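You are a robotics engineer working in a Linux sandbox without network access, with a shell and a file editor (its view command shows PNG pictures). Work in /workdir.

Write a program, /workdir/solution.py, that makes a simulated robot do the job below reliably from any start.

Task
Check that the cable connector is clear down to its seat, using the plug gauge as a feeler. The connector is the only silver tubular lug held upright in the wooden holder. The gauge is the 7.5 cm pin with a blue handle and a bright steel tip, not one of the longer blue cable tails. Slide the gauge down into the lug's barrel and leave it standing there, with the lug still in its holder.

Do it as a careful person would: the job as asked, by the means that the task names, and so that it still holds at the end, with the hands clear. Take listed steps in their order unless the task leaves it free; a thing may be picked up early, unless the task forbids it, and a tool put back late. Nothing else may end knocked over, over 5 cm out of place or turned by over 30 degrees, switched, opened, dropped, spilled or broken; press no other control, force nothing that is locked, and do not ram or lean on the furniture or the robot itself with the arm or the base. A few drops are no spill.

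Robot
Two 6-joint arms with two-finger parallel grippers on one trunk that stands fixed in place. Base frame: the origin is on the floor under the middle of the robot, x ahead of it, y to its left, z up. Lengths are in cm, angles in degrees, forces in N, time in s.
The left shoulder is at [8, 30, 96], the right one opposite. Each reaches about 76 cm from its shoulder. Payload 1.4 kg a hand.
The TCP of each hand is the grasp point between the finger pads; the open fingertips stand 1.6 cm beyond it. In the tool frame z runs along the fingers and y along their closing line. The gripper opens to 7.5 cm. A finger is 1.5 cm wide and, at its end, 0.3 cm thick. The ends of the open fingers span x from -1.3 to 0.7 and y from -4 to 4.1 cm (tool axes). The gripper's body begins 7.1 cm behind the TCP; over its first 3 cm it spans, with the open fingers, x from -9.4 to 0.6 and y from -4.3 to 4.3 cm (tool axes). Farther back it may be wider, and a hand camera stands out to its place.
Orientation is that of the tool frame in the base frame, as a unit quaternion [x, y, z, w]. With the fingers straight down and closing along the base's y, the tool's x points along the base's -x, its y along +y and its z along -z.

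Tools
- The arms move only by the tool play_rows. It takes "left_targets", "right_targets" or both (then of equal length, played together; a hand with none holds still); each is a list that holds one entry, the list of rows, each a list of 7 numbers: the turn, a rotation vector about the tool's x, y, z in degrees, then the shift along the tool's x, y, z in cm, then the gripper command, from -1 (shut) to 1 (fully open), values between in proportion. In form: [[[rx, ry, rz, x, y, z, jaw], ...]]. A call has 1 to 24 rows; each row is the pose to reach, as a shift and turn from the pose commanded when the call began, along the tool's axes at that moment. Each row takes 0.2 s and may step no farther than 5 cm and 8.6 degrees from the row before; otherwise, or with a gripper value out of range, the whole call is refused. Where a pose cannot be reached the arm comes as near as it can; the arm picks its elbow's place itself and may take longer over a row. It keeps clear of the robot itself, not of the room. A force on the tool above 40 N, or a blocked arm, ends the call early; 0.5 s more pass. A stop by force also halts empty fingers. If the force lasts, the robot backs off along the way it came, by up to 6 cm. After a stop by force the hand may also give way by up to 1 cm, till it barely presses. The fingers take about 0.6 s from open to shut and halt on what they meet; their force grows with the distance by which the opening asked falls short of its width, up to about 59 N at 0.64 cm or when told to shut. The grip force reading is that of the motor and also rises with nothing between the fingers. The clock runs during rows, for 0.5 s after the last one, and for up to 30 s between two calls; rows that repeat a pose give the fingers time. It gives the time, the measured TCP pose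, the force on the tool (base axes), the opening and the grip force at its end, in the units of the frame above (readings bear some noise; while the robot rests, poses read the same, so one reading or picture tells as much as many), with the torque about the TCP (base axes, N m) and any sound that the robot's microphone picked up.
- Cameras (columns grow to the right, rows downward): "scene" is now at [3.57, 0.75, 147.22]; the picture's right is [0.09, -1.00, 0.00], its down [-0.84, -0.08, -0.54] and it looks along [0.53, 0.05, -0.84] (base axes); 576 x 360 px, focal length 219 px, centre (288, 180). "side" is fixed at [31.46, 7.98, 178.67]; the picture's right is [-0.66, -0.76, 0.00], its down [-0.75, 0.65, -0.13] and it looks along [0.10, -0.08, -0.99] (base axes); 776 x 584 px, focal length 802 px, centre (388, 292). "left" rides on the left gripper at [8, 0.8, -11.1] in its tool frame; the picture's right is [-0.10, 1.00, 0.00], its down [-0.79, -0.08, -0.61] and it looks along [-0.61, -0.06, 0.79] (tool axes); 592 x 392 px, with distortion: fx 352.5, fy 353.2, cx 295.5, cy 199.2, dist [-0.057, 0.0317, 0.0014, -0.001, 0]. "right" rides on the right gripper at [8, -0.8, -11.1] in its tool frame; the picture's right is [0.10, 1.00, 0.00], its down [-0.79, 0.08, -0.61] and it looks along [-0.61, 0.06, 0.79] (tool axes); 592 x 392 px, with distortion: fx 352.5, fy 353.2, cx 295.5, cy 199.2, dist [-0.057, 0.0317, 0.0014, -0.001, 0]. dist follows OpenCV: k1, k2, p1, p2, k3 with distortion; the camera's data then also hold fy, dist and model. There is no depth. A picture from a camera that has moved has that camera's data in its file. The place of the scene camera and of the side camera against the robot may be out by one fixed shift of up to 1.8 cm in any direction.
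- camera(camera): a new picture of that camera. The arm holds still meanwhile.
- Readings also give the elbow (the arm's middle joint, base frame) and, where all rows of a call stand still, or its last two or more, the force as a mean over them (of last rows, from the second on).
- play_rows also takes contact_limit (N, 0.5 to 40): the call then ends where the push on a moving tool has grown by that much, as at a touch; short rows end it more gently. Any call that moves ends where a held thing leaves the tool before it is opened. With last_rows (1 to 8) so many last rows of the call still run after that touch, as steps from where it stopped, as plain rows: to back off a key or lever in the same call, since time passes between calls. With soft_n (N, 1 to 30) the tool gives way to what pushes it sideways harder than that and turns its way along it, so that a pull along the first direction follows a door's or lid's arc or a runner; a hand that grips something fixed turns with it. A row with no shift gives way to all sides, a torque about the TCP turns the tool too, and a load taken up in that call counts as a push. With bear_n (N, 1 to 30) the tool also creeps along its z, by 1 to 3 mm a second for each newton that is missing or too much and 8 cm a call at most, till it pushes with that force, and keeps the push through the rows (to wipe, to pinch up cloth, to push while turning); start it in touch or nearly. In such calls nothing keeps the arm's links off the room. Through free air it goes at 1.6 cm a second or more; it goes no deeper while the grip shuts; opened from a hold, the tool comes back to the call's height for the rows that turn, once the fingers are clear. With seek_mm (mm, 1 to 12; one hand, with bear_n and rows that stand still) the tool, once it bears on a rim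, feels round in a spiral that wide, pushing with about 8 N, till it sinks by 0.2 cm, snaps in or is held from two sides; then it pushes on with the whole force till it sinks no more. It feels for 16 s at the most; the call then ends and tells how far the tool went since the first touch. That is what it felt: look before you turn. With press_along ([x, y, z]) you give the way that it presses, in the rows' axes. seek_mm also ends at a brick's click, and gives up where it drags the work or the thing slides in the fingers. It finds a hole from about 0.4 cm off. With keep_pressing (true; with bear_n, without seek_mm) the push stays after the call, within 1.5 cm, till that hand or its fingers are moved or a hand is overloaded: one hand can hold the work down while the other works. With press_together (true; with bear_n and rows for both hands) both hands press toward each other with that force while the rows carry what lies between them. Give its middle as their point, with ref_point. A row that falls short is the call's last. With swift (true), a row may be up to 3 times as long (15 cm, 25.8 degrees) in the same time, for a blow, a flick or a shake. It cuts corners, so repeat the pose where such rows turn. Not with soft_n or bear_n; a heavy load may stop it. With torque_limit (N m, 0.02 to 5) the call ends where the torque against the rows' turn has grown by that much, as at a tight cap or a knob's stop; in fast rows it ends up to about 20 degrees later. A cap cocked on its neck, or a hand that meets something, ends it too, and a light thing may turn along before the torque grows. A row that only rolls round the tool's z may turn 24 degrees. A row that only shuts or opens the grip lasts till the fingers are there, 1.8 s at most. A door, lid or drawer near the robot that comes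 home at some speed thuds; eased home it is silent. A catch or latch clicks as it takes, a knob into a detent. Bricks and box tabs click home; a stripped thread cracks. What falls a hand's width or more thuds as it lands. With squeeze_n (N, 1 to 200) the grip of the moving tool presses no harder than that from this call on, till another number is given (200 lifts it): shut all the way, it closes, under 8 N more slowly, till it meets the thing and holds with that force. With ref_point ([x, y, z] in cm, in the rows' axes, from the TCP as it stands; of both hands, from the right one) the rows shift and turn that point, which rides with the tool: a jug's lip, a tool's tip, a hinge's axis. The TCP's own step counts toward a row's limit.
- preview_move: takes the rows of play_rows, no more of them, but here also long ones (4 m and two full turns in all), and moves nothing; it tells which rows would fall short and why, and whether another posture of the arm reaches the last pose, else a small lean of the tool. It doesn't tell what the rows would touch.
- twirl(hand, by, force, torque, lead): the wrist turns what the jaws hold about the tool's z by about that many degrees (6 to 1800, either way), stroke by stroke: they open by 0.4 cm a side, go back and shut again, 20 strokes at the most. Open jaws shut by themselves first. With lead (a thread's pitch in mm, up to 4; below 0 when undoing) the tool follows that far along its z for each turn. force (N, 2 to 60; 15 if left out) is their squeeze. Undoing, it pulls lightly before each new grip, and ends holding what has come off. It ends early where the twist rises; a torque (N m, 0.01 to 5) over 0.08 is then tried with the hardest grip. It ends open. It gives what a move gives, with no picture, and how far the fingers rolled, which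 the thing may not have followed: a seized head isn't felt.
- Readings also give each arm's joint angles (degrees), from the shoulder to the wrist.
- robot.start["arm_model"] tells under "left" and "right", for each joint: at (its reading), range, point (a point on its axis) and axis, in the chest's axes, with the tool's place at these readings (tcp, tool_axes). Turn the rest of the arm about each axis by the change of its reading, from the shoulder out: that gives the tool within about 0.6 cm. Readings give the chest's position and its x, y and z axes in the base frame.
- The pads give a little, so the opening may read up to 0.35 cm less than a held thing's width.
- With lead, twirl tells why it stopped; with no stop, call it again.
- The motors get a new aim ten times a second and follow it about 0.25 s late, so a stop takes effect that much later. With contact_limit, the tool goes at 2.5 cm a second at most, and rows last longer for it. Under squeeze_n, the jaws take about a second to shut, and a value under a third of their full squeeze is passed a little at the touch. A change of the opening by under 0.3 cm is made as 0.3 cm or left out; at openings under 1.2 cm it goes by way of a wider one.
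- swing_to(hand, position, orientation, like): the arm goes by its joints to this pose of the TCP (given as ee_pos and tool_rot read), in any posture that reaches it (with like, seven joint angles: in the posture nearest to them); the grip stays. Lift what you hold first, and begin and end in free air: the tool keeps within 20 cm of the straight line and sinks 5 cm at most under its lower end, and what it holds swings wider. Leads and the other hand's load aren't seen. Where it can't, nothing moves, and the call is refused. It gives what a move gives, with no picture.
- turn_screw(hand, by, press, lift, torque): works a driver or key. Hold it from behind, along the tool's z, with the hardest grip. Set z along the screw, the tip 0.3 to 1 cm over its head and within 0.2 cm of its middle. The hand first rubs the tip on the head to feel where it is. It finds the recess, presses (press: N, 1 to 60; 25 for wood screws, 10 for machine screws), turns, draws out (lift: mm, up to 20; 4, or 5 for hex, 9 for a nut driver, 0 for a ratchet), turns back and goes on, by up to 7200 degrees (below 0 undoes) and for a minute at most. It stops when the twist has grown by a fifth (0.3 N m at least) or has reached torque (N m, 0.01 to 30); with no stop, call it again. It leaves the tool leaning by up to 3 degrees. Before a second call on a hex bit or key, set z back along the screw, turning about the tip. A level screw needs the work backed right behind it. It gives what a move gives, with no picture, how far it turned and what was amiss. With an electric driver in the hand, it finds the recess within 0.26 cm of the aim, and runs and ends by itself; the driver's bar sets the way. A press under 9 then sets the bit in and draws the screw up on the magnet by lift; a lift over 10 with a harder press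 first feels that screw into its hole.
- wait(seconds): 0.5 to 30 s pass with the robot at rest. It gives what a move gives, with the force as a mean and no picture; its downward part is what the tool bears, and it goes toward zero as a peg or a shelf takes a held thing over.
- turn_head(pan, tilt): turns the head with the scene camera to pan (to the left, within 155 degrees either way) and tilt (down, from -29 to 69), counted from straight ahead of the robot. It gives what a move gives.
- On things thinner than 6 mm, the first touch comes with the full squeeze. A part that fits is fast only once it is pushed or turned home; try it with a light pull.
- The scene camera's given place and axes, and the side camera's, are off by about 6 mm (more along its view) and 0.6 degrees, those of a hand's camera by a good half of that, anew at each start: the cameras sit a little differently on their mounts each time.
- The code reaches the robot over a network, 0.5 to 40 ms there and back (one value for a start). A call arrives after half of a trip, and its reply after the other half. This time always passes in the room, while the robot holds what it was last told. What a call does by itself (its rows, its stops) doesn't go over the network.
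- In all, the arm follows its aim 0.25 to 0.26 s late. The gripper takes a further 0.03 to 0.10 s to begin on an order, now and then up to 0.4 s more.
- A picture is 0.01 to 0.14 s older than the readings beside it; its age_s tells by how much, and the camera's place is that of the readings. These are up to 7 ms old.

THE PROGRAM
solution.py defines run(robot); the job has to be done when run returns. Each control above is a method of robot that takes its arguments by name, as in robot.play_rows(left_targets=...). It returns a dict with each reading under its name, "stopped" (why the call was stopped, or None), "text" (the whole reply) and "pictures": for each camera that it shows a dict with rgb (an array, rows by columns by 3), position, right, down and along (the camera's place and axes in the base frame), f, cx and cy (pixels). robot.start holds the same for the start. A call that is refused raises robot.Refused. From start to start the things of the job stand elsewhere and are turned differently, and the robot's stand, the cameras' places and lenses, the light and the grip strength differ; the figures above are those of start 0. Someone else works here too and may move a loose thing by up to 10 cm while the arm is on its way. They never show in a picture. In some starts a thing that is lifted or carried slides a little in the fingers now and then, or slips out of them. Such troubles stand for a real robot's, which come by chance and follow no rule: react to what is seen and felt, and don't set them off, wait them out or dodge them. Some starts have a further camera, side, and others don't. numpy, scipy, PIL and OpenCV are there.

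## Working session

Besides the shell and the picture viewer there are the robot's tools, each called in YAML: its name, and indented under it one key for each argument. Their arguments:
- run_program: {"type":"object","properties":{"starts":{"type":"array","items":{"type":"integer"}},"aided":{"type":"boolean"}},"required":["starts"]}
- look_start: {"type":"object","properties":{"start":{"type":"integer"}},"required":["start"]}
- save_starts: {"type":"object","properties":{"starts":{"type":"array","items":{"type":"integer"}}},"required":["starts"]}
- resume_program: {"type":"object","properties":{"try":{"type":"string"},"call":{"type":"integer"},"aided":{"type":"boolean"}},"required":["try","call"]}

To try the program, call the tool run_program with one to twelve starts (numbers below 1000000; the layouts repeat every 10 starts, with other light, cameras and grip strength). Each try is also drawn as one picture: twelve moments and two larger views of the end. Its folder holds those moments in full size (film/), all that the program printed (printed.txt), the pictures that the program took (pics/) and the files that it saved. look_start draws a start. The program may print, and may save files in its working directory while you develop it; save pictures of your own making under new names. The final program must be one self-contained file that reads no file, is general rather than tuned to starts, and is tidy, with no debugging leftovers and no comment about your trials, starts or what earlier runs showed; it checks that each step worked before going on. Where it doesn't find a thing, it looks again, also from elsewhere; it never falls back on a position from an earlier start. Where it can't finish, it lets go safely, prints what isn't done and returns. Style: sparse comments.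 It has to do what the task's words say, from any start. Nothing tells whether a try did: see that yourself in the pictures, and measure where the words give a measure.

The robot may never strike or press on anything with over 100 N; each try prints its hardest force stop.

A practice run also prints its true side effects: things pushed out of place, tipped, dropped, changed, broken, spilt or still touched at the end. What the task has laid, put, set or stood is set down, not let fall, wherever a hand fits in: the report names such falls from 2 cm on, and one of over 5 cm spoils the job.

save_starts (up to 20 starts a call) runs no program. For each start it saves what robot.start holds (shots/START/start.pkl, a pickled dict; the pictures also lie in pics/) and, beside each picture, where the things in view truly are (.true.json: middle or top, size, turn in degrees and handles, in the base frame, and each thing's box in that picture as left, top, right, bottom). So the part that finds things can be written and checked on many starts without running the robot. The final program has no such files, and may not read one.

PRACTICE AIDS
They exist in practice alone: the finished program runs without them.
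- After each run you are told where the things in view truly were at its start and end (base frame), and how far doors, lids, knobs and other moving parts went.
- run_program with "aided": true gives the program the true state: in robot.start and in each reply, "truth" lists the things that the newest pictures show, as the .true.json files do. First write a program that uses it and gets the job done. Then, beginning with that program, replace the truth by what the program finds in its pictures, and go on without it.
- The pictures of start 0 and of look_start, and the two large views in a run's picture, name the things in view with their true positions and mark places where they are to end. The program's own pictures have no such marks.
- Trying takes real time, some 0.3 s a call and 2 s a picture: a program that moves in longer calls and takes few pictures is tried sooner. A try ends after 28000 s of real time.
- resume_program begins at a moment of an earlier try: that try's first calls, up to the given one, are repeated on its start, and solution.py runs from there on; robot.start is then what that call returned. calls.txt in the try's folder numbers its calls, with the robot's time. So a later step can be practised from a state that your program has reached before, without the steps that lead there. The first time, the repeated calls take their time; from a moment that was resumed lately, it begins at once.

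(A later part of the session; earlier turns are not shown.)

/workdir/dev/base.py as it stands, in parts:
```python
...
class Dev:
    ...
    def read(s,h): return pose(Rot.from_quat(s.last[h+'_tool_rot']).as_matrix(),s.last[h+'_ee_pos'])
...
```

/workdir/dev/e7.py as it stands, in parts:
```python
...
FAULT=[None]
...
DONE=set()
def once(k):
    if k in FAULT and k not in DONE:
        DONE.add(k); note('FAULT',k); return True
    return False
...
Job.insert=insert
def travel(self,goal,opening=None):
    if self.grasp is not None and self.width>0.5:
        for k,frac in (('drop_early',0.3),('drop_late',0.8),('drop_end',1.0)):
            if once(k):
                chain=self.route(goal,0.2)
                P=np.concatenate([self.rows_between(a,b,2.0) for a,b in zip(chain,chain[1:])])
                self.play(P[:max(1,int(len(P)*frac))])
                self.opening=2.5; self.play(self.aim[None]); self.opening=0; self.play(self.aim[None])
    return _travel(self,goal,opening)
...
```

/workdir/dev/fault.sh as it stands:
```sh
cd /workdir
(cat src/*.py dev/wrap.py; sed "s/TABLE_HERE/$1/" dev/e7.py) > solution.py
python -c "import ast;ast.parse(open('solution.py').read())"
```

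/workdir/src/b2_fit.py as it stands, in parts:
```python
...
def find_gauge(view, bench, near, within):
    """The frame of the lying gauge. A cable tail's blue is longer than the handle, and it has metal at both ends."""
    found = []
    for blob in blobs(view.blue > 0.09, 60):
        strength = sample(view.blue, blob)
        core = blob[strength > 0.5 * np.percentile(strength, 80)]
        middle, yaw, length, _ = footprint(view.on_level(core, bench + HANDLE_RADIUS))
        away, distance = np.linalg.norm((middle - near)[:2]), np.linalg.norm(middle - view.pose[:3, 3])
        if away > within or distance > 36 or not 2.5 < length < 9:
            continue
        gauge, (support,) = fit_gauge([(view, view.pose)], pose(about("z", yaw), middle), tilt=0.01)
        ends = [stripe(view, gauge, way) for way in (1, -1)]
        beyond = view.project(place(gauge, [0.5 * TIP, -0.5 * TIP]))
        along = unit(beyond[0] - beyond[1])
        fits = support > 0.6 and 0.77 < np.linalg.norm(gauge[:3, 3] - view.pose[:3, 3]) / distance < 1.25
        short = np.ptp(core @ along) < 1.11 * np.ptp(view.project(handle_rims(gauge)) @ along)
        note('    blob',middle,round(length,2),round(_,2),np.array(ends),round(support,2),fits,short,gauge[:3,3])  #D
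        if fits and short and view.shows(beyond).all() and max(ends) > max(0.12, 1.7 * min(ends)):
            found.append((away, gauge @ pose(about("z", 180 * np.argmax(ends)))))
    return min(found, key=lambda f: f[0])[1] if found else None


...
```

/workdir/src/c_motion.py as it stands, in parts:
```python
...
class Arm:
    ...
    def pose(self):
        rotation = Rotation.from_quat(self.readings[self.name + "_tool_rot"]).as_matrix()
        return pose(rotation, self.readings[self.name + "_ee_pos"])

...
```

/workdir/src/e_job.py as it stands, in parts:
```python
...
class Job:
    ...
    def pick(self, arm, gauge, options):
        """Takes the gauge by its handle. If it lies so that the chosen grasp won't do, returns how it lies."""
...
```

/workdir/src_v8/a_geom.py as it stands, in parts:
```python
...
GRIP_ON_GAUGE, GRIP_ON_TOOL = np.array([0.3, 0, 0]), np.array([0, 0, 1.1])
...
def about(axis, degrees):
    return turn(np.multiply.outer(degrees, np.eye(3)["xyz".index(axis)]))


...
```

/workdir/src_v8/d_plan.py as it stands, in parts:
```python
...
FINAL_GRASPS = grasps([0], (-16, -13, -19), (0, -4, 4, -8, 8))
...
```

```bash
cd /workdir; sed -i 's/distance > 36 or/distance > 35 or/' src/b2_fit.py; python - <<'E'
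s=open('dev/e7.py').read()
s=s.replace("def travel(self,goal","""def pick(self,arm,gauge,options):
    if options is FINAL_GRASPS:
        for k,(deg,by) in dict(slide_a=(10,0.9),slide_b=(-8,-1.0),slide_c=(0,-1.4),slide_d=(16,0)).items():
            if k in FAULT and k not in DONE:
                D=pose(about('y',deg),GRIP_ON_GAUGE+(by,0,0))@pose(position=-GRIP_ON_GAUGE)
                r=_pick(self,arm,gauge,(D@options[0],options[1]))
                if r is None:
                    once(k); arm.grasp=np.linalg.inv(D)@arm.grasp
                return r
    return _pick(self,arm,gauge,options)
Job.pick=pick
def travel(self,goal""")
open('dev/e7.py','w').write(s)
E
sh dev/fault.sh "[['slide_a'],['slide_b'],['slide_c'],['slide_d'],['slide_b'],['holder_moved'],['slide_a'],['drop_end'],['slide_c'],['gauge_moved']]"
```

```text
(no output)
```

run_program:
  starts: [10,11,12,13,14,15,16,17,18,19]
  aided: true

```text
start 10: the program ran to its end; ended at 162 s after 118 calls; force stops 0; side effects: none; picture: runs/014_start10/film.png
truly, at the start (base frame, cm): plug gauge middle [47.6, 13.1, 84.5], turned -152.0 degrees; first lug barrel top [52.0, -2.4, 88.7], turned -180.0 degrees; stripped tail middle [50.0, -22.4, 84.6], turned -90.0 degrees; stripped tail middle [55.0, -22.4, 84.6], turned -90.0 degrees; wire brush middle [55.0, 45.0, 86.0], turned -90.0 degrees; lug holder middle [52.0, -5.4, 85.5], turned -180.0 degrees; lug crimper pointer middle [68.0, 21.5, 91.5], turned to 0.0 degrees (shut 0.0, open 240.0); large aluminium cable lug middle [52.0, -2.4, 88.2], turned -180.0 degrees; sleeved joint middle [49.0, -65.0, 85.1], turned -90.0 degrees; sponge middle [77.0, -35.0, 85.6]; lug crimper release valve middle [64.4, -1.5, 91.4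], turned to 90.0 degrees (shut 0.0, open 90.0); sleeved joint middle [55.0, -65.0, 85.1], turned -90.0 degrees; lug crimper pump lever middle [67.2, -8.5, 105.4], turned to -0.0 degrees (shut 0.0, open 32.0); lug top drawer middle [61.9, 55.0, 66.3], slid to 0.0 (shut 0.0, open 36.0); gland top drawer middle [61.9, 5.0, 66.3], slid to 0.0 (shut 0.0, open 36.0); lug crimper die middle [73.0, 4.8, 92.1], slid to 0.0 (shut 0.0, open 4.0)
truly, at the end (base frame, cm): plug gauge middle [52.0, -3.8, 92.2], turned 64.0 degrees; first lug barrel top [52.1, -2.9, 88.6], turned 180.0 degrees; wire brush middle [55.0, 45.0, 86.0], turned -90.0 degrees; stripped tail middle [50.0, -22.4, 84.6], turned -90.0 degrees; stripped tail middle [55.0, -22.4, 84.6], turned -90.0 degrees; sleeved joint middle [49.0, -65.0, 85.1], turned -90.0 degrees; sleeved joint middle [55.0, -65.0, 85.1], turned -90.0 degrees; lug crimper pointer middle [68.0, 21.5, 91.5], turned to 0.0 degrees (shut 0.0, open 240.0); lug holder middle [52.1, -5.5, 85.5], turned 180.0 degrees
truly, parts that move: lug crimper pointer turns from 0 (shut) to 240 (open) degrees: 0 at the start, 0 to 0 on the way, 0 at the end; lug crimper release valve turns from 0 (shut) to 90 (open) degrees: 90 at the start, 90 to 90 on the way, 90 at the end; lug crimper pump lever turns from 0 (shut) to 32 (open) degrees: -0 at the start, -0 to -0 on the way, -0 at the end; lug top drawer slides from 0 (shut) to 360 (open) mm: 0 at the start, 0 to 0 on the way, 0 at the end; gland top drawer slides from 0 (shut) to 360 (open) mm: 0 at the start, 0 to 0 on the way, 0 at the end; lug crimper die slides from 0 (shut) to 40 (open) mm: 0 at the start, 0 to 0 on the way, 0 at the end; gland second drawer slides from 0 (shut) to 360 (open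) mm: 0 at the start, 0 to 0 on the way, 0 at the end
The gauge stands in the lug's barrel, down at the seat.
['FAULT slide_a']

start 11: the program ran to its end; ended at 303 s after 151 calls; force stops 0; side effects: none; picture: runs/014_start11/film.png
truly, at the start (base frame, cm): plug gauge middle [50.7, 19.9, 84.5], turned 94.0 degrees; first lug barrel top [47.0, 4.4, 88.7], turned 180.0 degrees; stripped tail middle [45.0, -15.6, 84.6], turned -90.0 degrees; stripped tail middle [50.0, -15.6, 84.6], turned -90.0 degrees; wire brush middle [50.0, 50.0, 86.0], turned -90.0 degrees; lug crimper pointer middle [63.0, 26.5, 91.5], turned to 0.0 degrees (shut 0.0, open 240.0); large aluminium cable lug middle [47.0, 4.4, 88.2], turned 180.0 degrees; lug holder middle [47.0, 1.4, 85.5], turned -180.0 degrees; sleeved joint middle [44.0, -60.0, 85.1], turned -90.0 degrees; sleeved joint middle [50.0, -60.0, 85.1], turned -90.0 degrees; sponge middle [72.0, -30.0, 85.6]; lug crimper release valve middle [59.4, 3.5, 91.4], turned to 90.0 degrees (shut 0.0, open 90.0); gland top drawer middle [56.9, 10.0, 66.3], slid to 0.0 (shut 0.0, open 36.0); lug crimper die middle [68.0, 9.8, 92.1], slid to 0.0 (shut 0.0, open 4.0); lug crimper pump lever middle [62.2, -3.5, 105.4], turned to -0.0 degrees (shut 0.0, open 32.0); lug top drawer middle [56.9, 60.0, 66.3], slid to 0.0 (shut 0.0, open 36.0)
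truly, at the end (base frame, cm): plug gauge middle [44.0, 31.6, 84.5], turned 109.0 degrees; first lug barrel top [47.0, 4.4, 88.7], turned 180.0 degrees; wire brush middle [50.0, 50.0, 86.0], turned -90.0 degrees; sleeved joint middle [44.0, -60.0, 85.1], turned -90.0 degrees; sleeved joint middle [50.0, -60.0, 85.1], turned -90.0 degrees; stripped tail middle [45.0, -15.6, 84.6], turned -90.0 degrees; stripped tail middle [50.0, -15.6, 84.6], turned -90.0 degrees; lug crimper pointer middle [63.0, 26.5, 91.5], turned to 0.0 degrees (shut 0.0, open 240.0); large aluminium cable lug middle [47.0, 4.4, 88.2], turned 180.0 degrees
truly, parts that move: lug crimper pointer turns from 0 (shut) to 240 (open) degrees: 0 at the start, 0 to 0 on the way, 0 at the end; lug crimper release valve turns from 0 (shut) to 90 (open) degrees: 90 at the start, 90 to 90 on the way, 90 at the end; gland top drawer slides from 0 (shut) to 360 (open) mm: 0 at the start, 0 to 0 on the way, 0 at the end; lug crimper die slides from 0 (shut) to 40 (open) mm: 0 at the start, 0 to 0 on the way, 0 at the end; lug crimper pump lever turns from 0 (shut) to 32 (open) degrees: -0 at the start, -0 to -0 on the way, -0 at the end; lug top drawer slides from 0 (shut) to 360 (open) mm: 0 at the start, 0 to 0 on the way, 0 at the end; cap cupboard left door turns from 0 (shut) to 105 (open) degrees: 0 at the start, 0 to 0 on the way, 0 at the end; gland second drawer slides from 0 (shut) to 360 (open) mm: 0 at the start, 0 to 0 on the way, 0 at the end
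Not done: the gauge is not in the lug's barrel (the gauge is not under the hand).
['TROUBLE the gauge is not under the hand', 'TROUBLE the gauge is not under the hand', 'TROUBLE the gauge is not under the hand', 'TROUBLE the gauge is not under the hand', 'TROUBLE the gauge is not under the hand', 'TROUBLE the gauge is not under the hand', 'TROUBLE the gauge is not under the hand']

start 12: the program ran to its end; ended at 383 s after 255 calls; force stops 0; side effects: none; picture: runs/014_start12/film.png
truly, at the start (base frame, cm): plug gauge middle [52.7, 20.2, 84.5], turned 128.0 degrees; first lug barrel top [47.0, 7.5, 88.7], turned -180.0 degrees; stripped tail middle [45.0, -12.5, 84.6], turned -90.0 degrees; wire brush middle [50.0, 50.0, 86.0], turned -90.0 degrees; stripped tail middle [50.0, -12.5, 84.6], turned -90.0 degrees; large aluminium cable lug middle [47.0, 7.5, 88.2], turned -180.0 degrees; lug holder middle [47.0, 4.5, 85.5], turned -180.0 degrees; sleeved joint middle [44.0, -60.0, 85.1], turned -90.0 degrees; sleeved joint middle [50.0, -60.0, 85.1], turned -90.0 degrees; sponge middle [72.0, -30.0, 85.6]; lug crimper release valve middle [59.4, 3.5, 91.4], turned to 90.0 degrees (shut 0.0, open 90.0); gland top drawer middle [56.9, 10.0, 66.3], slid to 0.0 (shut 0.0, open 36.0); lug crimper die middle [68.0, 9.8, 92.1], slid to 0.0 (shut 0.0, open 4.0); lug crimper pump lever middle [62.2, -3.5, 105.4], turned to -0.0 degrees (shut 0.0, open 32.0); lug top drawer middle [56.9, 60.0, 66.3], slid to 0.0 (shut 0.0, open 36.0); cap cupboard left door middle [40.9, -32.6, 44.2], turned to 0.0 degrees (shut 0.0, open 105.0)
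truly, at the end (base frame, cm): plug gauge middle [51.4, 30.6, 84.5], turned -89.0 degrees; first lug barrel top [47.0, 7.5, 88.7], turned -180.0 degrees; wire brush middle [49.9, 50.4, 86.0], turned -83.0 degrees; sleeved joint middle [44.0, -60.0, 85.1], turned -90.0 degrees; sleeved joint middle [50.0, -60.0, 85.1], turned -90.0 degrees; stripped tail middle [45.0, -12.5, 84.6], turned -90.0 degrees; stripped tail middle [50.0, -12.5, 84.6], turned -90.0 degrees; large aluminium cable lug middle [47.0, 7.5, 88.2], turned -180.0 degrees; lug holder middle [47.0, 4.5, 85.5], turned -180.0 degrees
truly, parts that move: lug crimper release valve turns from 0 (shut) to 90 (open) degrees: 90 at the start, 90 to 90 on the way, 90 at the end; gland top drawer slides from 0 (shut) to 360 (open) mm: 0 at the start, 0 to 0 on the way, 0 at the end; lug crimper die slides from 0 (shut) to 40 (open) mm: 0 at the start, 0 to 0 on the way, 0 at the end; lug crimper pump lever turns from 0 (shut) to 32 (open) degrees: -0 at the start, -0 to -0 on the way, -0 at the end; lug top drawer slides from 0 (shut) to 360 (open) mm: 0 at the start, 0 to 0 on the way, 0 at the end; cap cupboard left door turns from 0 (shut) to 105 (open) degrees: 0 at the start, 0 to 0 on the way, 0 at the end; lug crimper pointer turns from 0 (shut) to 240 (open) degrees: 0 at the start, 0 to 0 on the way, 0 at the end; gland second drawer slides from 0 (shut) to 360 (open) mm: 0 at the start, 0 to 0 on the way, 0 at the end
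Not done: the gauge is not in the lug's barrel (the fingers missed the handle).
['TROUBLE the fingers missed the handle', 'TROUBLE the fingers missed the handle', 'TROUBLE the fingers missed the handle', 'TROUBLE the fingers missed the handle', 'TROUBLE the fingers missed the handle', 'TROUBLE the fingers missed the handle', 'TROUBLE the fingers missed the handle']

start 13: the program ran to its end; ended at 241 s after 173 calls; force stops 0; side effects: none; picture: runs/014_start13/film.png
truly, at the start (base frame, cm): plug gauge middle [45.3, 3.7, 84.5], turned 137.0 degrees; first lug barrel top [47.0, -26.0, 88.7], turned 180.0 degrees; lug holder middle [47.0, -29.0, 85.5], turned -180.0 degrees; large aluminium cable lug middle [47.0, -26.0, 88.2], turned 180.0 degrees; wire brush middle [50.0, 40.0, 86.0], turned -90.0 degrees; stripped tail middle [45.0, -46.0, 84.6], turned -90.0 degrees; stripped tail middle [50.0, -46.0, 84.6], turned -90.0 degrees; lug crimper release valve middle [59.4, -6.5, 91.4], turned to 90.0 degrees (shut 0.0, open 90.0); lug crimper pump lever middle [62.2, -13.5, 105.4], turned to -0.0 degrees (shut 0.0, open 32.0); sponge middle [72.0, -40.0, 85.6]; lug top drawer middle [56.9, 50.0, 66.3], slid to 0.0 (shut 0.0, open 36.0); sleeved joint middle [44.0, -70.0, 85.1], turned -90.0 degrees; gland top drawer middle [56.9, 0.0, 66.3], slid to 0.0 (shut 0.0, open 36.0); lug crimper die middle [68.0, -0.2, 92.1], slid to 0.0 (shut 0.0, open 4.0); sleeved joint middle [50.0, -70.0, 85.1], turned -90.0 degrees
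truly, at the end (base frame, cm): plug gauge middle [47.1, -26.9, 92.3], turned 76.0 degrees; first lug barrel top [47.1, -26.3, 88.7], turned 180.0 degrees; stripped tail middle [45.0, -46.0, 84.6], turned -90.0 degrees; large aluminium cable lug middle [47.1, -26.3, 88.2], turned 180.0 degrees; lug holder middle [47.0, -29.0, 85.5], turned 180.0 degrees; wire brush middle [50.0, 40.0, 86.0], turned -90.0 degrees; stripped tail middle [50.0, -46.0, 84.6], turned -90.0 degrees; sleeved joint middle [44.0, -70.0, 85.1], turned -90.0 degrees; sleeved joint middle [50.0, -70.0, 85.1], turned -90.0 degrees; lug crimper pump lever middle [62.2, -13.5, 105.4], turned to -0.0 degrees (shut 0.0, open 32.0); sponge middle [72.0, -40.0, 85.6]; lug crimper release valve middle [59.4, -6.5, 91.4], turned to 90.0 degrees (shut 0.0, open 90.0)
truly, parts that move: lug crimper release valve turns from 0 (shut) to 90 (open) degrees: 90 at the start, 90 to 90 on the way, 90 at the end; lug crimper pump lever turns from 0 (shut) to 32 (open) degrees: -0 at the start, -0 to -0 on the way, -0 at the end; lug top drawer slides from 0 (shut) to 360 (open) mm: 0 at the start, 0 to 0 on the way, 0 at the end; gland top drawer slides from 0 (shut) to 360 (open) mm: 0 at the start, 0 to 0 on the way, 0 at the end; lug crimper die slides from 0 (shut) to 40 (open) mm: 0 at the start, 0 to 0 on the way, 0 at the end; lug crimper pointer turns from 0 (shut) to 240 (open) degrees: 0 at the start, 0 to 0 on the way, 0 at the end; gland second drawer slides from 0 (shut) to 360 (open) mm: 0 at the start, 0 to 0 on the way, 0 at the end
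The gauge stands in the lug's barrel, down at the seat.
['FAULT slide_d', '   AGAIN True', '   AGAIN True', '   AGAIN True', "TROUBLE the gauge and the lug's mouth are not seen"]

start 14: the program ran to its end; ended at 177 s after 125 calls; force stops 0; side effects: none; picture: runs/014_start14/film.png
truly, at the start (base frame, cm): plug gauge middle [48.9, -0.3, 84.5], turned -147.0 degrees; first lug barrel top [52.0, -16.4, 88.7], turned 180.0 degrees; stripped tail middle [50.0, -36.4, 84.6], turned -90.0 degrees; lug holder middle [52.0, -19.4, 85.5], turned -180.0 degrees; stripped tail middle [55.0, -36.4, 84.6], turned -90.0 degrees; large aluminium cable lug middle [52.0, -16.4, 88.2], turned 180.0 degrees; wire brush middle [55.0, 45.0, 86.0], turned -90.0 degrees; lug crimper pointer middle [68.0, 21.5, 91.5], turned to 0.0 degrees (shut 0.0, open 240.0); sleeved joint middle [49.0, -65.0, 85.1], turned -90.0 degrees; sponge middle [77.0, -35.0, 85.6]; sleeved joint middle [55.0, -65.0, 85.1], turned -90.0 degrees; lug crimper release valve middle [64.4, -1.5, 91.4], turned to 90.0 degrees (shut 0.0, open 90.0); lug crimper pump lever middle [67.2, -8.5, 105.4], turned to -0.0 degrees (shut 0.0, open 32.0); lug top drawer middle [61.9, 55.0, 66.3], slid to 0.0 (shut 0.0, open 36.0); gland top drawer middle [61.9, 5.0, 66.3], slid to 0.0 (shut 0.0, open 36.0); lug crimper die middle [73.0, 4.8, 92.1], slid to 0.0 (shut 0.0, open 4.0)
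truly, at the end (base frame, cm): plug gauge middle [52.4, -16.3, 92.3], turned -97.0 degrees; first lug barrel top [52.1, -16.4, 88.7], turned 180.0 degrees; stripped tail middle [49.8, -36.3, 84.6], turned -96.0 degrees; wire brush middle [55.0, 45.0, 86.0], turned -90.0 degrees; stripped tail middle [55.0, -36.4, 84.6], turned -90.0 degrees; lug holder middle [52.0, -19.4, 85.5], turned 180.0 degrees; large aluminium cable lug middle [52.1, -16.4, 88.2], turned 180.0 degrees; sleeved joint middle [49.0, -65.0, 85.1], turned -90.0 degrees; sleeved joint middle [55.0, -65.0, 85.1], turned -90.0 degrees; lug crimper pointer middle [68.0, 21.5, 91.5], turned to 0.0 degrees (shut 0.0, open 240.0)
truly, parts that move: lug crimper pointer turns from 0 (shut) to 240 (open) degrees: 0 at the start, 0 to 0 on the way, 0 at the end; lug crimper release valve turns from 0 (shut) to 90 (open) degrees: 90 at the start, 90 to 90 on the way, 90 at the end; lug crimper pump lever turns from 0 (shut) to 32 (open) degrees: -0 at the start, -0 to -0 on the way, -0 at the end; lug top drawer slides from 0 (shut) to 360 (open) mm: 0 at the start, 0 to 0 on the way, 0 at the end; gland top drawer slides from 0 (shut) to 360 (open) mm: 0 at the start, 0 to 0 on the way, 0 at the end; lug crimper die slides from 0 (shut) to 40 (open) mm: 0 at the start, 0 to 0 on the way, 0 at the end; gland second drawer slides from 0 (shut) to 360 (open) mm: 0 at the start, 0 to 0 on the way, 0 at the end; hot air station power switch turns from 0 (shut) to 50 (open) degrees: -0 at the start, -0 to -0 on the way, -0 at the end
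The gauge stands in the lug's barrel, down at the seat.
['FAULT slide_b']

start 15: the program ran to its end; ended at 290 s after 193 calls; force stops 0; side effects: none; picture: runs/014_start15/film.png
truly, at the start (base frame, cm): plug gauge middle [44.4, -5.4, 84.5], turned -91.0 degrees; first lug barrel top [53.4, -13.0, 88.7], turned -180.0 degrees; stripped tail middle [51.4, -33.0, 84.6], turned -90.0 degrees; wire brush middle [50.0, 40.0, 86.0], turned -90.0 degrees; stripped tail middle [56.4, -33.0, 84.6], turned -90.0 degrees; lug holder middle [53.4, -16.0, 85.5], turned -180.0 degrees; large aluminium cable lug middle [53.4, -13.0, 88.2], turned -180.0 degrees; lug crimper pointer middle [63.0, 16.5, 91.5], turned to 0.0 degrees (shut 0.0, open 240.0); lug crimper release valve middle [59.4, -6.5, 91.4], turned to 90.0 degrees (shut 0.0, open 90.0); lug crimper pump lever middle [62.2, -13.5, 105.4], turned to -0.0 degrees (shut 0.0, open 32.0); sponge middle [72.0, -40.0, 85.6]; lug top drawer middle [56.9, 50.0, 66.3], slid to 0.0 (shut 0.0, open 36.0); gland top drawer middle [56.9, 0.0, 66.3], slid to 0.0 (shut 0.0, open 36.0); lug crimper die middle [68.0, -0.2, 92.1], slid to 0.0 (shut 0.0, open 4.0)
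truly, at the end (base frame, cm): plug gauge middle [53.6, -13.0, 92.3], turned -98.0 degrees; first lug barrel top [53.5, -13.0, 88.7], turned 180.0 degrees; wire brush middle [50.0, 40.0, 86.0], turned -90.0 degrees; stripped tail middle [51.4, -33.0, 84.6], turned -90.0 degrees; stripped tail middle [56.4, -33.0, 84.6], turned -90.0 degrees; lug holder middle [53.4, -16.0, 85.5], turned 180.0 degrees; sleeved joint middle [44.0, -70.0, 85.1], turned -90.0 degrees; large aluminium cable lug middle [53.5, -13.0, 88.2], turned 180.0 degrees; sleeved joint middle [50.0, -70.0, 85.1], turned -90.0 degrees; lug crimper pump lever middle [62.2, -13.5, 105.4], turned to -0.0 degrees (shut 0.0, open 32.0); lug crimper pointer middle [63.0, 16.5, 91.5], turned to 0.0 degrees (shut 0.0, open 240.0); sponge middle [72.0, -40.0, 85.6]
truly, parts that move: lug crimper pointer turns from 0 (shut) to 240 (open) degrees: 0 at the start, 0 to 0 on the way, 0 at the end; lug crimper release valve turns from 0 (shut) to 90 (open) degrees: 90 at the start, 90 to 90 on the way, 90 at the end; lug crimper pump lever turns from 0 (shut) to 32 (open) degrees: -0 at the start, -0 to -0 on the way, -0 at the end; lug top drawer slides from 0 (shut) to 360 (open) mm: 0 at the start, 0 to 0 on the way, 0 at the end; gland top drawer slides from 0 (shut) to 360 (open) mm: 0 at the start, 0 to 0 on the way, 0 at the end; lug crimper die slides from 0 (shut) to 40 (open) mm: 0 at the start, 0 to 0 on the way, 0 at the end; gland second drawer slides from 0 (shut) to 360 (open) mm: 0 at the start, 0 to 0 on the way, 0 at the end
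The gauge stands in the lug's barrel, down at the seat.
['FAULT holder_moved', 'TROUBLE the holder is not where it was']

start 16: the program ran to its end; ended at 168 s after 121 calls; force stops 0; side effects: none; picture: runs/014_start16/film.png
truly, at the start (base frame, cm): plug gauge middle [43.5, 5.8, 84.5], turned 101.0 degrees; first lug barrel top [47.0, -14.8, 88.7], turned 180.0 degrees; stripped tail middle [45.0, -34.8, 84.6], turned -90.0 degrees; stripped tail middle [50.0, -34.8, 84.6], turned -90.0 degrees; lug holder middle [47.0, -17.8, 85.5], turned -180.0 degrees; wire brush middle [50.0, 45.0, 86.0], turned -90.0 degrees; large aluminium cable lug middle [47.0, -14.8, 88.2], turned 180.0 degrees; lug crimper pointer middle [63.0, 21.5, 91.5], turned to 0.0 degrees (shut 0.0, open 240.0); sponge middle [72.0, -35.0, 85.6]; lug crimper release valve middle [59.4, -1.5, 91.4], turned to 90.0 degrees (shut 0.0, open 90.0); lug crimper pump lever middle [62.2, -8.5, 105.4], turned to -0.0 degrees (shut 0.0, open 32.0); sleeved joint middle [44.0, -65.0, 85.1], turned -90.0 degrees; sleeved joint middle [50.0, -65.0, 85.1], turned -90.0 degrees; lug top drawer middle [56.9, 55.0, 66.3], slid to 0.0 (shut 0.0, open 36.0); gland top drawer middle [56.9, 5.0, 66.3], slid to 0.0 (shut 0.0, open 36.0); lug crimper die middle [68.0, 4.8, 92.1], slid to 0.0 (shut 0.0, open 4.0)
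truly, at the end (base frame, cm): plug gauge middle [47.0, -15.0, 92.3], turned 81.0 degrees; first lug barrel top [47.0, -14.8, 88.7], turned -180.0 degrees; stripped tail middle [45.0, -34.8, 84.6], turned -90.0 degrees; wire brush middle [50.0, 45.0, 86.0], turned -90.0 degrees; stripped tail middle [50.0, -34.8, 84.6], turned -90.0 degrees; lug holder middle [47.0, -17.8, 85.5], turned -180.0 degrees; large aluminium cable lug middle [47.0, -14.8, 88.2], turned -180.0 degrees; sleeved joint middle [44.0, -65.0, 85.1], turned -90.0 degrees; sleeved joint middle [50.0, -65.0, 85.1], turned -90.0 degrees; lug crimper pointer middle [63.0, 21.5, 91.5], turned to 0.0 degrees (shut 0.0, open 240.0)
truly, parts that move: lug crimper pointer turns from 0 (shut) to 240 (open) degrees: 0 at the start, 0 to 0 on the way, 0 at the end; lug crimper release valve turns from 0 (shut) to 90 (open) degrees: 90 at the start, 90 to 90 on the way, 90 at the end; lug crimper pump lever turns from 0 (shut) to 32 (open) degrees: -0 at the start, -0 to -0 on the way, -0 at the end; lug top drawer slides from 0 (shut) to 360 (open) mm: 0 at the start, 0 to 0 on the way, 0 at the end; gland top drawer slides from 0 (shut) to 360 (open) mm: 0 at the start, 0 to 0 on the way, 0 at the end; lug crimper die slides from 0 (shut) to 40 (open) mm: 0 at the start, 0 to 0 on the way, 0 at the end; cap cupboard left door turns from 0 (shut) to 105 (open) degrees: 0 at the start, 0 to 0 on the way, 0 at the end; gland second drawer slides from 0 (shut) to 360 (open) mm: 0 at the start, 0 to 0 on the way, 0 at the end
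The gauge stands in the lug's barrel, down at the seat.
['FAULT slide_a']

start 17: the program ran to its end; ended at 162 s after 114 calls; force stops 0; side effects: none; picture: runs/014_start17/film.png
truly, at the start (base frame, cm): plug gauge middle [48.6, 15.5, 84.5], turned -26.0 degrees; first lug barrel top [52.9, -8.0, 88.7], turned -180.0 degrees; stripped tail middle [50.9, -28.0, 84.6], turned -90.0 degrees; wire brush middle [50.0, 45.0, 86.0], turned -90.0 degrees; stripped tail middle [55.9, -28.0, 84.6], turned -90.0 degrees; lug holder middle [52.9, -11.0, 85.5], turned -180.0 degrees; lug crimper pointer middle [63.0, 21.5, 91.5], turned to 0.0 degrees (shut 0.0, open 240.0); large aluminium cable lug middle [52.9, -8.0, 88.2], turned -180.0 degrees; sponge middle [72.0, -35.0, 85.6]; lug crimper release valve middle [59.4, -1.5, 91.4], turned to 90.0 degrees (shut 0.0, open 90.0); sleeved joint middle [44.0, -65.0, 85.1], turned -90.0 degrees; lug crimper pump lever middle [62.2, -8.5, 105.4], turned to -0.0 degrees (shut 0.0, open 32.0); sleeved joint middle [50.0, -65.0, 85.1], turned -90.0 degrees; lug top drawer middle [56.9, 55.0, 66.3], slid to 0.0 (shut 0.0, open 36.0); gland top drawer middle [56.9, 5.0, 66.3], slid to 0.0 (shut 0.0, open 36.0); lug crimper die middle [68.0, 4.8, 92.1], slid to 0.0 (shut 0.0, open 4.0)
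truly, at the end (base frame, cm): plug gauge middle [53.1, -8.2, 92.3], turned 69.0 degrees; first lug barrel top [53.0, -8.0, 88.7], turned 180.0 degrees; wire brush middle [50.0, 45.0, 86.0], turned -90.0 degrees; stripped tail middle [50.9, -28.0, 84.6], turned -90.0 degrees; sleeved joint middle [44.0, -65.0, 85.1], turned -90.0 degrees; stripped tail middle [55.9, -28.0, 84.6], turned -90.0 degrees; sleeved joint middle [50.0, -65.0, 85.1], turned -90.0 degrees; lug crimper pointer middle [63.0, 21.5, 91.5], turned to 0.0 degrees (shut 0.0, open 240.0); lug holder middle [52.9, -11.0, 85.5], turned 180.0 degrees; large aluminium cable lug middle [53.0, -8.0, 88.2], turned 180.0 degrees
truly, parts that move: lug crimper pointer turns from 0 (shut) to 240 (open) degrees: 0 at the start, 0 to 0 on the way, 0 at the end; lug crimper release valve turns from 0 (shut) to 90 (open) degrees: 90 at the start, 90 to 90 on the way, 90 at the end; lug crimper pump lever turns from 0 (shut) to 32 (open) degrees: -0 at the start, -0 to -0 on the way, -0 at the end; lug top drawer slides from 0 (shut) to 360 (open) mm: 0 at the start, 0 to 0 on the way, 0 at the end; gland top drawer slides from 0 (shut) to 360 (open) mm: 0 at the start, 0 to 0 on the way, 0 at the end; lug crimper die slides from 0 (shut) to 40 (open) mm: 0 at the start, 0 to 0 on the way, 0 at the end; cap cupboard left door turns from 0 (shut) to 105 (open) degrees: 0 at the start, 0 to 0 on the way, 0 at the end; gland second drawer slides from 0 (shut) to 360 (open) mm: 0 at the start, 0 to 0 on the way, 0 at the end
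The gauge stands in the lug's barrel, down at the seat.
['FAULT drop_end', 'TROUBLE the gauge has left the fingers']

start 18: the program ran to its end; ended at 119 s after 78 calls; force stops 0; side effects: none; picture: runs/014_start18/film.png
truly, at the start (base frame, cm): plug gauge middle [41.6, 21.5, 84.5], turned -73.0 degrees; first lug barrel top [47.0, 2.5, 88.7], turned -180.0 degrees; stripped tail middle [45.0, -17.5, 84.6], turned -90.0 degrees; wire brush middle [50.0, 45.0, 86.0], turned -90.0 degrees; stripped tail middle [50.0, -17.5, 84.6], turned -90.0 degrees; lug crimper pointer middle [63.0, 21.5, 91.5], turned to 0.0 degrees (shut 0.0, open 240.0); large aluminium cable lug middle [47.0, 2.5, 88.2], turned -180.0 degrees; lug holder middle [47.0, -0.5, 85.5], turned -180.0 degrees; sponge middle [72.0, -35.0, 85.6]; lug crimper release valve middle [59.4, -1.5, 91.4], turned to 90.0 degrees (shut 0.0, open 90.0); lug crimper pump lever middle [62.2, -8.5, 105.4], turned to -0.0 degrees (shut 0.0, open 32.0); sleeved joint middle [44.0, -65.0, 85.1], turned -90.0 degrees; sleeved joint middle [50.0, -65.0, 85.1], turned -90.0 degrees; lug crimper die middle [68.0, 4.8, 92.1], slid to 0.0 (shut 0.0, open 4.0); gland top drawer middle [56.9, 5.0, 66.3], slid to 0.0 (shut 0.0, open 36.0); lug top drawer middle [56.9, 55.0, 66.3], slid to 0.0 (shut 0.0, open 36.0)
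truly, at the end (base frame, cm): plug gauge middle [47.1, 1.7, 92.3], turned 85.0 degrees; first lug barrel top [47.1, 2.2, 88.7], turned 180.0 degrees; wire brush middle [50.0, 45.0, 86.0], turned -90.0 degrees; stripped tail middle [45.0, -17.5, 84.6], turned -90.0 degrees; sleeved joint middle [44.0, -65.0, 85.1], turned -90.0 degrees; stripped tail middle [50.0, -17.5, 84.6], turned -90.0 degrees; sleeved joint middle [50.0, -65.0, 85.1], turned -90.0 degrees; lug crimper pointer middle [63.0, 21.5, 91.5], turned to 0.0 degrees (shut 0.0, open 240.0); large aluminium cable lug middle [47.1, 2.2, 88.2], turned 180.0 degrees
truly, parts that move: lug crimper pointer turns from 0 (shut) to 240 (open) degrees: 0 at the start, 0 to 0 on the way, 0 at the end; lug crimper release valve turns from 0 (shut) to 90 (open) degrees: 90 at the start, 90 to 90 on the way, 90 at the end; lug crimper pump lever turns from 0 (shut) to 32 (open) degrees: -0 at the start, -0 to -0 on the way, -0 at the end; lug crimper die slides from 0 (shut) to 40 (open) mm: 0 at the start, 0 to 0 on the way, 0 at the end; gland top drawer slides from 0 (shut) to 360 (open) mm: 0 at the start, 0 to 0 on the way, 0 at the end; lug top drawer slides from 0 (shut) to 360 (open) mm: 0 at the start, 0 to 0 on the way, 0 at the end; cap cupboard left door turns from 0 (shut) to 105 (open) degrees: 0 at the start, 0 to 0 on the way, 0 at the end
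The gauge stands in the lug's barrel, down at the seat.
['FAULT slide_c']

start 19: the program ran to its end; ended at 196 s after 140 calls; force stops 0; side effects: none; picture: runs/014_start19/film.png
truly, at the start (base frame, cm): plug gauge middle [62.8, 4.4, 84.5], turned -176.0 degrees; first lug barrel top [62.0, -5.1, 88.7], turned -180.0 degrees; stripped tail middle [60.0, -25.1, 84.6], turned -90.0 degrees; stripped tail middle [65.0, -25.1, 84.6], turned -90.0 degrees; wire brush middle [65.0, 40.0, 86.0], turned -90.0 degrees; lug holder middle [62.0, -8.1, 85.5], turned -180.0 degrees; large aluminium cable lug middle [62.0, -5.1, 88.2], turned -180.0 degrees; lug crimper pointer middle [78.0, 16.5, 91.5], turned to 0.0 degrees (shut 0.0, open 240.0); lug crimper release valve middle [74.4, -6.5, 91.4], turned to 90.0 degrees (shut 0.0, open 90.0); lug top drawer middle [71.9, 50.0, 66.3], slid to 0.0 (shut 0.0, open 36.0); lug crimper pump lever middle [77.2, -13.5, 105.4], turned to -0.0 degrees (shut 0.0, open 32.0)
truly, at the end (base frame, cm): plug gauge middle [62.2, -5.3, 92.3], turned 81.0 degrees; first lug barrel top [62.1, -5.1, 88.7], turned 180.0 degrees; stripped tail middle [60.0, -25.1, 84.6], turned -90.0 degrees; wire brush middle [65.0, 40.0, 86.0], turned -90.0 degrees; stripped tail middle [65.0, -25.1, 84.6], turned -90.0 degrees; insulation strip middle [58.7, 71.0, 87.1], turned -90.0 degrees
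truly, parts that move: lug crimper pointer turns from 0 (shut) to 240 (open) degrees: 0 at the start, 0 to 0 on the way, 0 at the end; lug crimper release valve turns from 0 (shut) to 90 (open) degrees: 90 at the start, 90 to 90 on the way, 90 at the end; lug top drawer slides from 0 (shut) to 360 (open) mm: 0 at the start, 0 to 0 on the way, 0 at the end; lug crimper pump lever turns from 0 (shut) to 32 (open) degrees: -0 at the start, -0 to -0 on the way, -0 at the end; lug crimper die slides from 0 (shut) to 40 (open) mm: 0 at the start, 0 to 0 on the way, 0 at the end; gland top drawer slides from 0 (shut) to 360 (open) mm: 0 at the start, 0 to 0 on the way, 0 at the end; gland second drawer slides from 0 (shut) to 360 (open) mm: 0 at the start, 0 to 0 on the way, 0 at the end
The gauge stands in the lug's barrel, down at the seat.
['FAULT gauge_moved', 'TROUBLE the gauge is not under the hand']
```

```bash
cd /workdir; grep -v "sink\|settle\|holder support\|watch off" runs/014_start11/notes.txt | cut -c1-190 | head -26; echo;  grep -v "sink\|settle\|holder support\|watch off\|survey\|insertion" runs/014_start12/notes.txt | cut -c1-190 | head -40; ls runs/014_start11/pics | head -20; cat dev/mont.py
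```

```text
  overview (array([44.58,  2.63, 84.  ]), np.float64(89.92426300048828)) [48.6  19.24 84.6 ] [ 47.55 -14.27  84.6 ] [ 42.57 -14.32  84.6 ]
   survey left [47.15  1.23 83.61  1.61  0.01]
   survey right [47.92  0.83 83.53  1.46  0.38]
   insertion left 10.32 -90.0 1.83 [20. 90.] [26. 20.] [29. 32.] [3.   1.97] [3.51 3.7 ]
   insertion right 10.47 50.0 1.83 [-90. -20.] [26. 26.] [29. 32.] [2.25 2.26] [5.11 1.43]
    blob [50.52 17.9  84.57] 3.99 1.43 [0.47 0.01] 0.96 True True [50.74 17.83 84.22]
  gauge [51.15 17.73 84.59] 89.69 {'right': np.float64(-4.51), 'left': np.float64(0.81)}
    blob [51.06 18.1  84.57] 4.1 1.12 [0.66 0.07] 0.9 True True [51.06 17.57 83.87]
   hover sees [51.06 17.57 83.87] 89.96 tool [51.29 18.33 89.27]
   width 1.01 z 85.76
   set down [44.92 29.66 84.57] 105.0 2.01 [2.71 2.03 2.38 1.26 0.63] 5.5 650
  gauge [44.92 29.66 84.57] 105.0 {'right': np.float64(-2.87), 'left': np.float64(2.01)}
    blob [44.59 29.94 84.57] 4.07 1.11 [0.34 0.34] 0.97 True True [44.6  29.97 84.86]
TROUBLE the gauge is not under the hand
  overview (array([47.54,  1.05, 84.  ]), np.float64(89.91787719726562)) [45.44 29.6  84.6 ] [ 50.5  -15.88  84.6 ] [ 45.52 -15.85  84.6 ]
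   survey left [47.06  1.2  83.85  1.74  0.01]
   survey right [47.65  1.55 83.22  1.17  0.02]
   insertion left 10.28 -90.0 1.83 [20. 90.] [26. 20.] [29. 32.] [3.   1.89] [3.51 3.7 ]
   insertion right 10.16 50.0 1.73 [-90. -20.] [26. 26.] [29. 32.] [2.29 2.26] [5.11 1.43]
    blob [44.28 29.67 84.57] 4.0 1.41 [0.47 0.34] 0.97 True True [44.51 29.66 84.23]
    blob [44.57 29.01 84.57] 4.08 1.65 [0.35 0.1 ] 0.94 True True [45.9  31.35 83.1 ]
  gauge [45.57 30.64 84.59] 112.65 {'left': np.float64(1.98), 'right': np.float64(-2.0)}
    blob [44.47 30.02 84.57] 4.06 1.12 [0.31 0.32] 0.94 True True [44.47 30.04 84.77]
TROUBLE the gauge is not under the hand
  overview (array([47.37,  1.37, 84.  ]), np.float64(89.91787719726562)) [45.26 29.87 84.6 ] [ 50.31 -15.55  84.6 ] [ 45.32 -15.59  84.6 ]
   survey left [47.09  1.22 83.78  1.72  0.03]

  overview (array([46.34,  5.87, 84.  ]), np.float64(89.92771148681639)) [53.5  19.93 84.6 ] [ 49.26 -11.05  84.6 ] [ 44.27 -11.07  84.6 ]
    blob [53.56 18.4  84.57] 4.11 1.26 [0.44 0.08] 0.96 True True [53.97 18.27 83.94]
  gauge [54.13 18.15 84.58] 126.32 {'right': np.float64(-2.0), 'left': np.float64(-3.93)}
    blob [53.69 18.75 84.57] 4.34 1.09 [0.55 0.05] 0.93 True True [53.94 18.43 84.17]
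   hover sees [53.94 18.43 84.17] 126.71 tool [53.7  18.52 88.26]
   width 1.01 z 85.69
   set down [51.29 32.91 84.57] -90.0 2.01 [  0.62  -7.68   1.83 -10.41   1.63] 5.83 560
  gauge [51.29 32.91 84.57] -90.0 {'right': np.float64(-2.17), 'left': np.float64(2.01)}
    blob [51.44 32.3  84.57] 4.1 1.1 [0.08 0.49] 0.96 True True [51.43 32.28 84.82]
   hover sees [51.43 32.28 84.82] -90.05 tool [51.24 34.16 88.86]
    blob [51.48 32.08 84.57] 4.11 1.1 [0.08 0.52] 0.98 True True [51.47 32.05 84.81]
   hover sees [51.47 32.05 84.81] -90.17 tool [51.53 33.67 88.8 ]
   width 0.0 z 86.73
TROUBLE the fingers missed the handle
  overview (array([47.14,  3.99, 84.  ]), np.float64(89.93049621582033)) [51.97 31.71 84.6 ] [ 50.06 -12.97  84.6 ] [ 45.07 -12.99  84.6 ]
    blob [51.11 31.8  84.57] 3.99 1.46 [0.06 0.57] 0.96 True True [50.98 31.82 84.76]
  gauge [51.48 31.75 84.58] -90.37 {'right': np.float64(-2.2), 'left': np.float64(2.02)}
    blob [51.5  32.36 84.57] 4.11 1.1 [0.12 0.53] 0.96 True True [51.49 32.34 84.68]
   hover sees [51.49 32.34 84.68] -89.76 tool [51.42 33.03 89.  ]
    blob [51.46 32.34 84.57] 4.1 1.09 [0.16 0.48] 0.96 True True [51.45 32.33 84.75]
   hover sees [51.45 32.33 84.75] -89.92 tool [51.45 33.77 88.62]
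   width 0.0 z 86.67
TROUBLE the fingers missed the handle
  overview (array([47.15,  3.95, 84.  ]), np.float64(89.93058776855469)) [51.98 31.67 84.6 ] [ 50.07 -13.    84.6 ] [ 45.07 -12.99  84.6 ]
    blob [51.11 31.82 84.57] 4.03 1.45 [0.07 0.55] 0.96 True True [50.94 31.83 84.84]
  gauge [51.46 31.77 84.58] -90.37 {'right': np.float64(-2.2), 'left': np.float64(2.02)}
    blob [51.47 32.36 84.57] 4.1 1.1 [0.16 0.58] 0.97 True True [51.47 32.36 84.63]
   hover sees [51.47 32.36 84.63] -89.7 tool [51.39 32.86 88.89]
    blob [51.44 32.32 84.57] 4.1 1.1 [0.23 0.51] 0.97 True True [51.43 32.3  84.77]
   hover sees [51.43 32.3  84.77] -89.82 tool [51.59 33.9  88.63]
   width 2.55 z 85.68
TROUBLE the fingers missed the handle
  overview (array([47.15,  3.99, 84.  ]), np.float64(89.93060302734376)) [51.97 31.72 84.6 ] [ 50.06 -12.95  84.6 ] [ 45.07 -12.97  84.6 ]
    blob [51.13 31.84 84.57] 4.03 1.46 [0.06 0.6 ] 0.96 True True [50.98 31.85 84.8 ]
  gauge [51.48 31.75 84.58] -90.47 {'right': np.float64(-2.21), 'left': np.float64(2.02)}
    blob [51.5  32.36 84.57] 4.11 1.1 [0.16 0.49] 0.96 True True [51.5  32.35 84.68]
   hover sees [51.5  32.35 84.68] -89.74 tool [51.34 33.08 89.03]
    blob [51.46 32.34 84.57] 4.09 1.09 [0.24 0.5 ] 0.95 True True [51.45 32.34 84.74]
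   hover sees [51.45 32.34 84.74] -89.87 tool [51.55 33.71 88.51]
   width 2.55 z 85.67
000_left.json
000_left.png
000_right.json
000_right.png
000_scene.json
000_scene.png
000_side.json
000_side.png
007_scene.json
007_scene.png
009_left.json
009_left.png
013_right.json
013_right.png
017_left.json
017_left.png
020_left.json
020_left.png
035_left.json
035_left.png
import sys,cv2,numpy as np
def mont(ims,cols,out,sc=1.0,labels=None):
    h=max(i.shape[0] for i in ims); w=max(i.shape[1] for i in ims)
    rows=(len(ims)+cols-1)//cols
    M=np.zeros((rows*h,cols*w,3),np.uint8)
    for k,i in enumerate(ims):
        i=i.copy()
        if labels: cv2.putText(i,str(labels[k]),(4,16),cv2.FONT_HERSHEY_SIMPLEX,0.55,(0,255,255),1,cv2.LINE_AA)
        M[k//cols*h:k//cols*h+i.shape[0],k%cols*w:k%cols*w+i.shape[1]]=i
    if sc!=1: M=cv2.resize(M,None,fx=sc,fy=sc,interpolation=cv2.INTER_AREA if sc<1 else cv2.INTER_CUBIC)
    cv2.imwrite(out,M)
if __name__=='__main__':
    fs=sys.argv[4:]
    mont([cv2.imread(f) for f in fs],int(sys.argv[2]),sys.argv[1],float(sys.argv[3]),[f[-22:] for f in fs])
```

```bash
cd /workdir; ls runs/014_start11/pics/*.png | sed -n 9,16p; ls runs/014_start12/pics/*.png | sed -n 9,16p; python dev/mont.py dev/m1.png 2 1 runs/014_start11/pics/04[0-9]_left.png $(ls runs/014_start12/pics/*_left.png | sed -n 6,7p) runs/014_start11/pics/020_left.png; python -c "
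import cv2;print(cv2.imread('/workdir/dev/m1.png').shape)"
```

```text
runs/014_start11/pics/020_left.png
runs/014_start11/pics/035_left.png
runs/014_start11/pics/058_left.png
runs/014_start11/pics/062_scene.png
runs/014_start11/pics/064_left.png
runs/014_start11/pics/068_right.png
runs/014_start11/pics/072_left.png
runs/014_start11/pics/076_right.png
runs/014_start12/pics/020_left.png
runs/014_start12/pics/040_left.png
runs/014_start12/pics/066_left.png
runs/014_start12/pics/069_left.png
runs/014_start12/pics/088_scene.png
runs/014_start12/pics/090_left.png
runs/014_start12/pics/094_right.png
runs/014_start12/pics/098_left.png
(784, 1184, 3)[ WARN:0@0.007] global loadsave.cpp:275 findDecoder imread_('runs/014_start11/pics/04[0-9]_left.png'): can't open/read file: check file path/integrity
Traceback (most recent call last):
  File "/workdir/dev/mont.py", line 14, in <module>
    mont([cv2.imread(f) for f in fs],int(sys.argv[2]),sys.argv[1],float(sys.argv[3]),[f[-22:] for f in fs])
    ~~~~^^^^^^^^^^^^^^^^^^^^^^^^^^^^^^^^^^^^^^^^^^^^^^^^^^^^^^^^^^^^^^^^^^^^^^^^^^^^^^^^^^^^^^^^^^^^^^^^^^^
  File "/workdir/dev/mont.py", line 3, in mont
    h=max(i.shape[0] for i in ims); w=max(i.shape[1] for i in ims)
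  File "/workdir/dev/mont.py", line 3, in <genexpr>
    h=max(i.shape[0] for i in ims); w=max(i.shape[1] for i in ims)
          ^^^^^^^
AttributeError: 'NoneType' object has no attribute 'shape'
```

View /workdir/dev/m1.png

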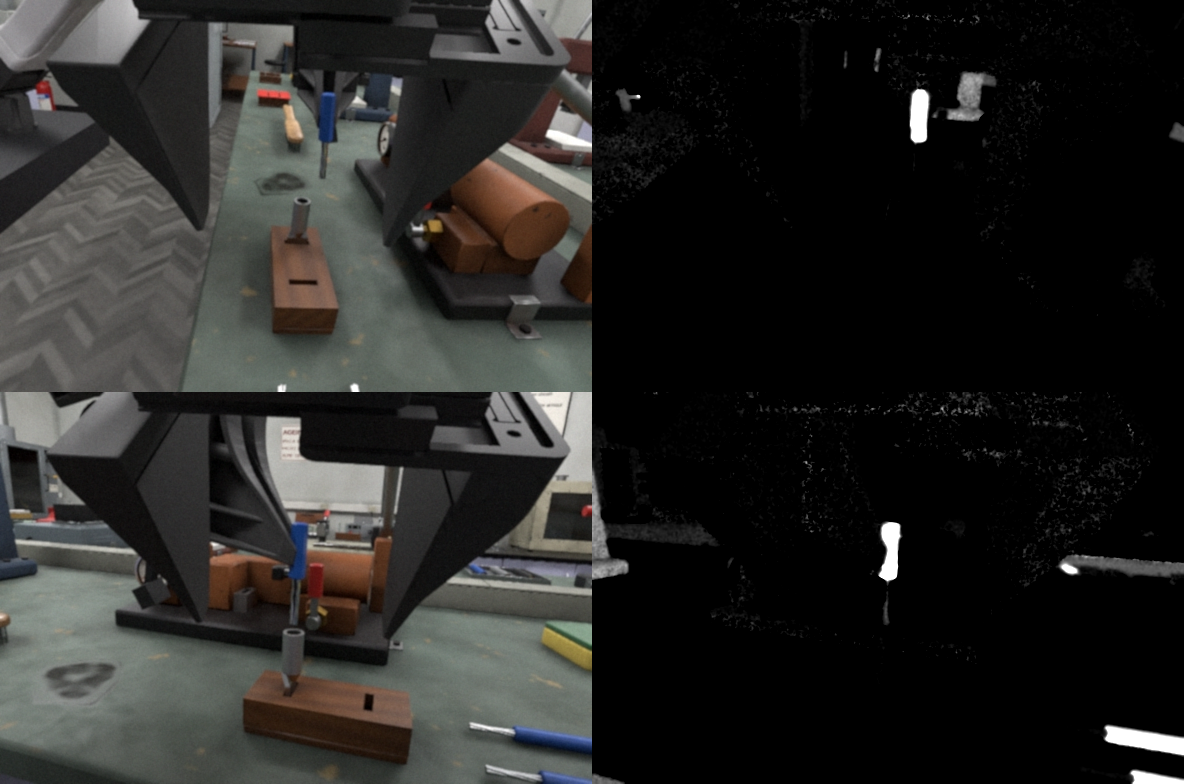

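```bash
cd /workdir; python dev/mont.py dev/m1.png 2 1 runs/014_start11/pics/058_left.png runs/014_start11/pics/072_left.png runs/014_start12/pics/069_left.png runs/014_start12/pics/098_left.png
```

```text
(no output)
```

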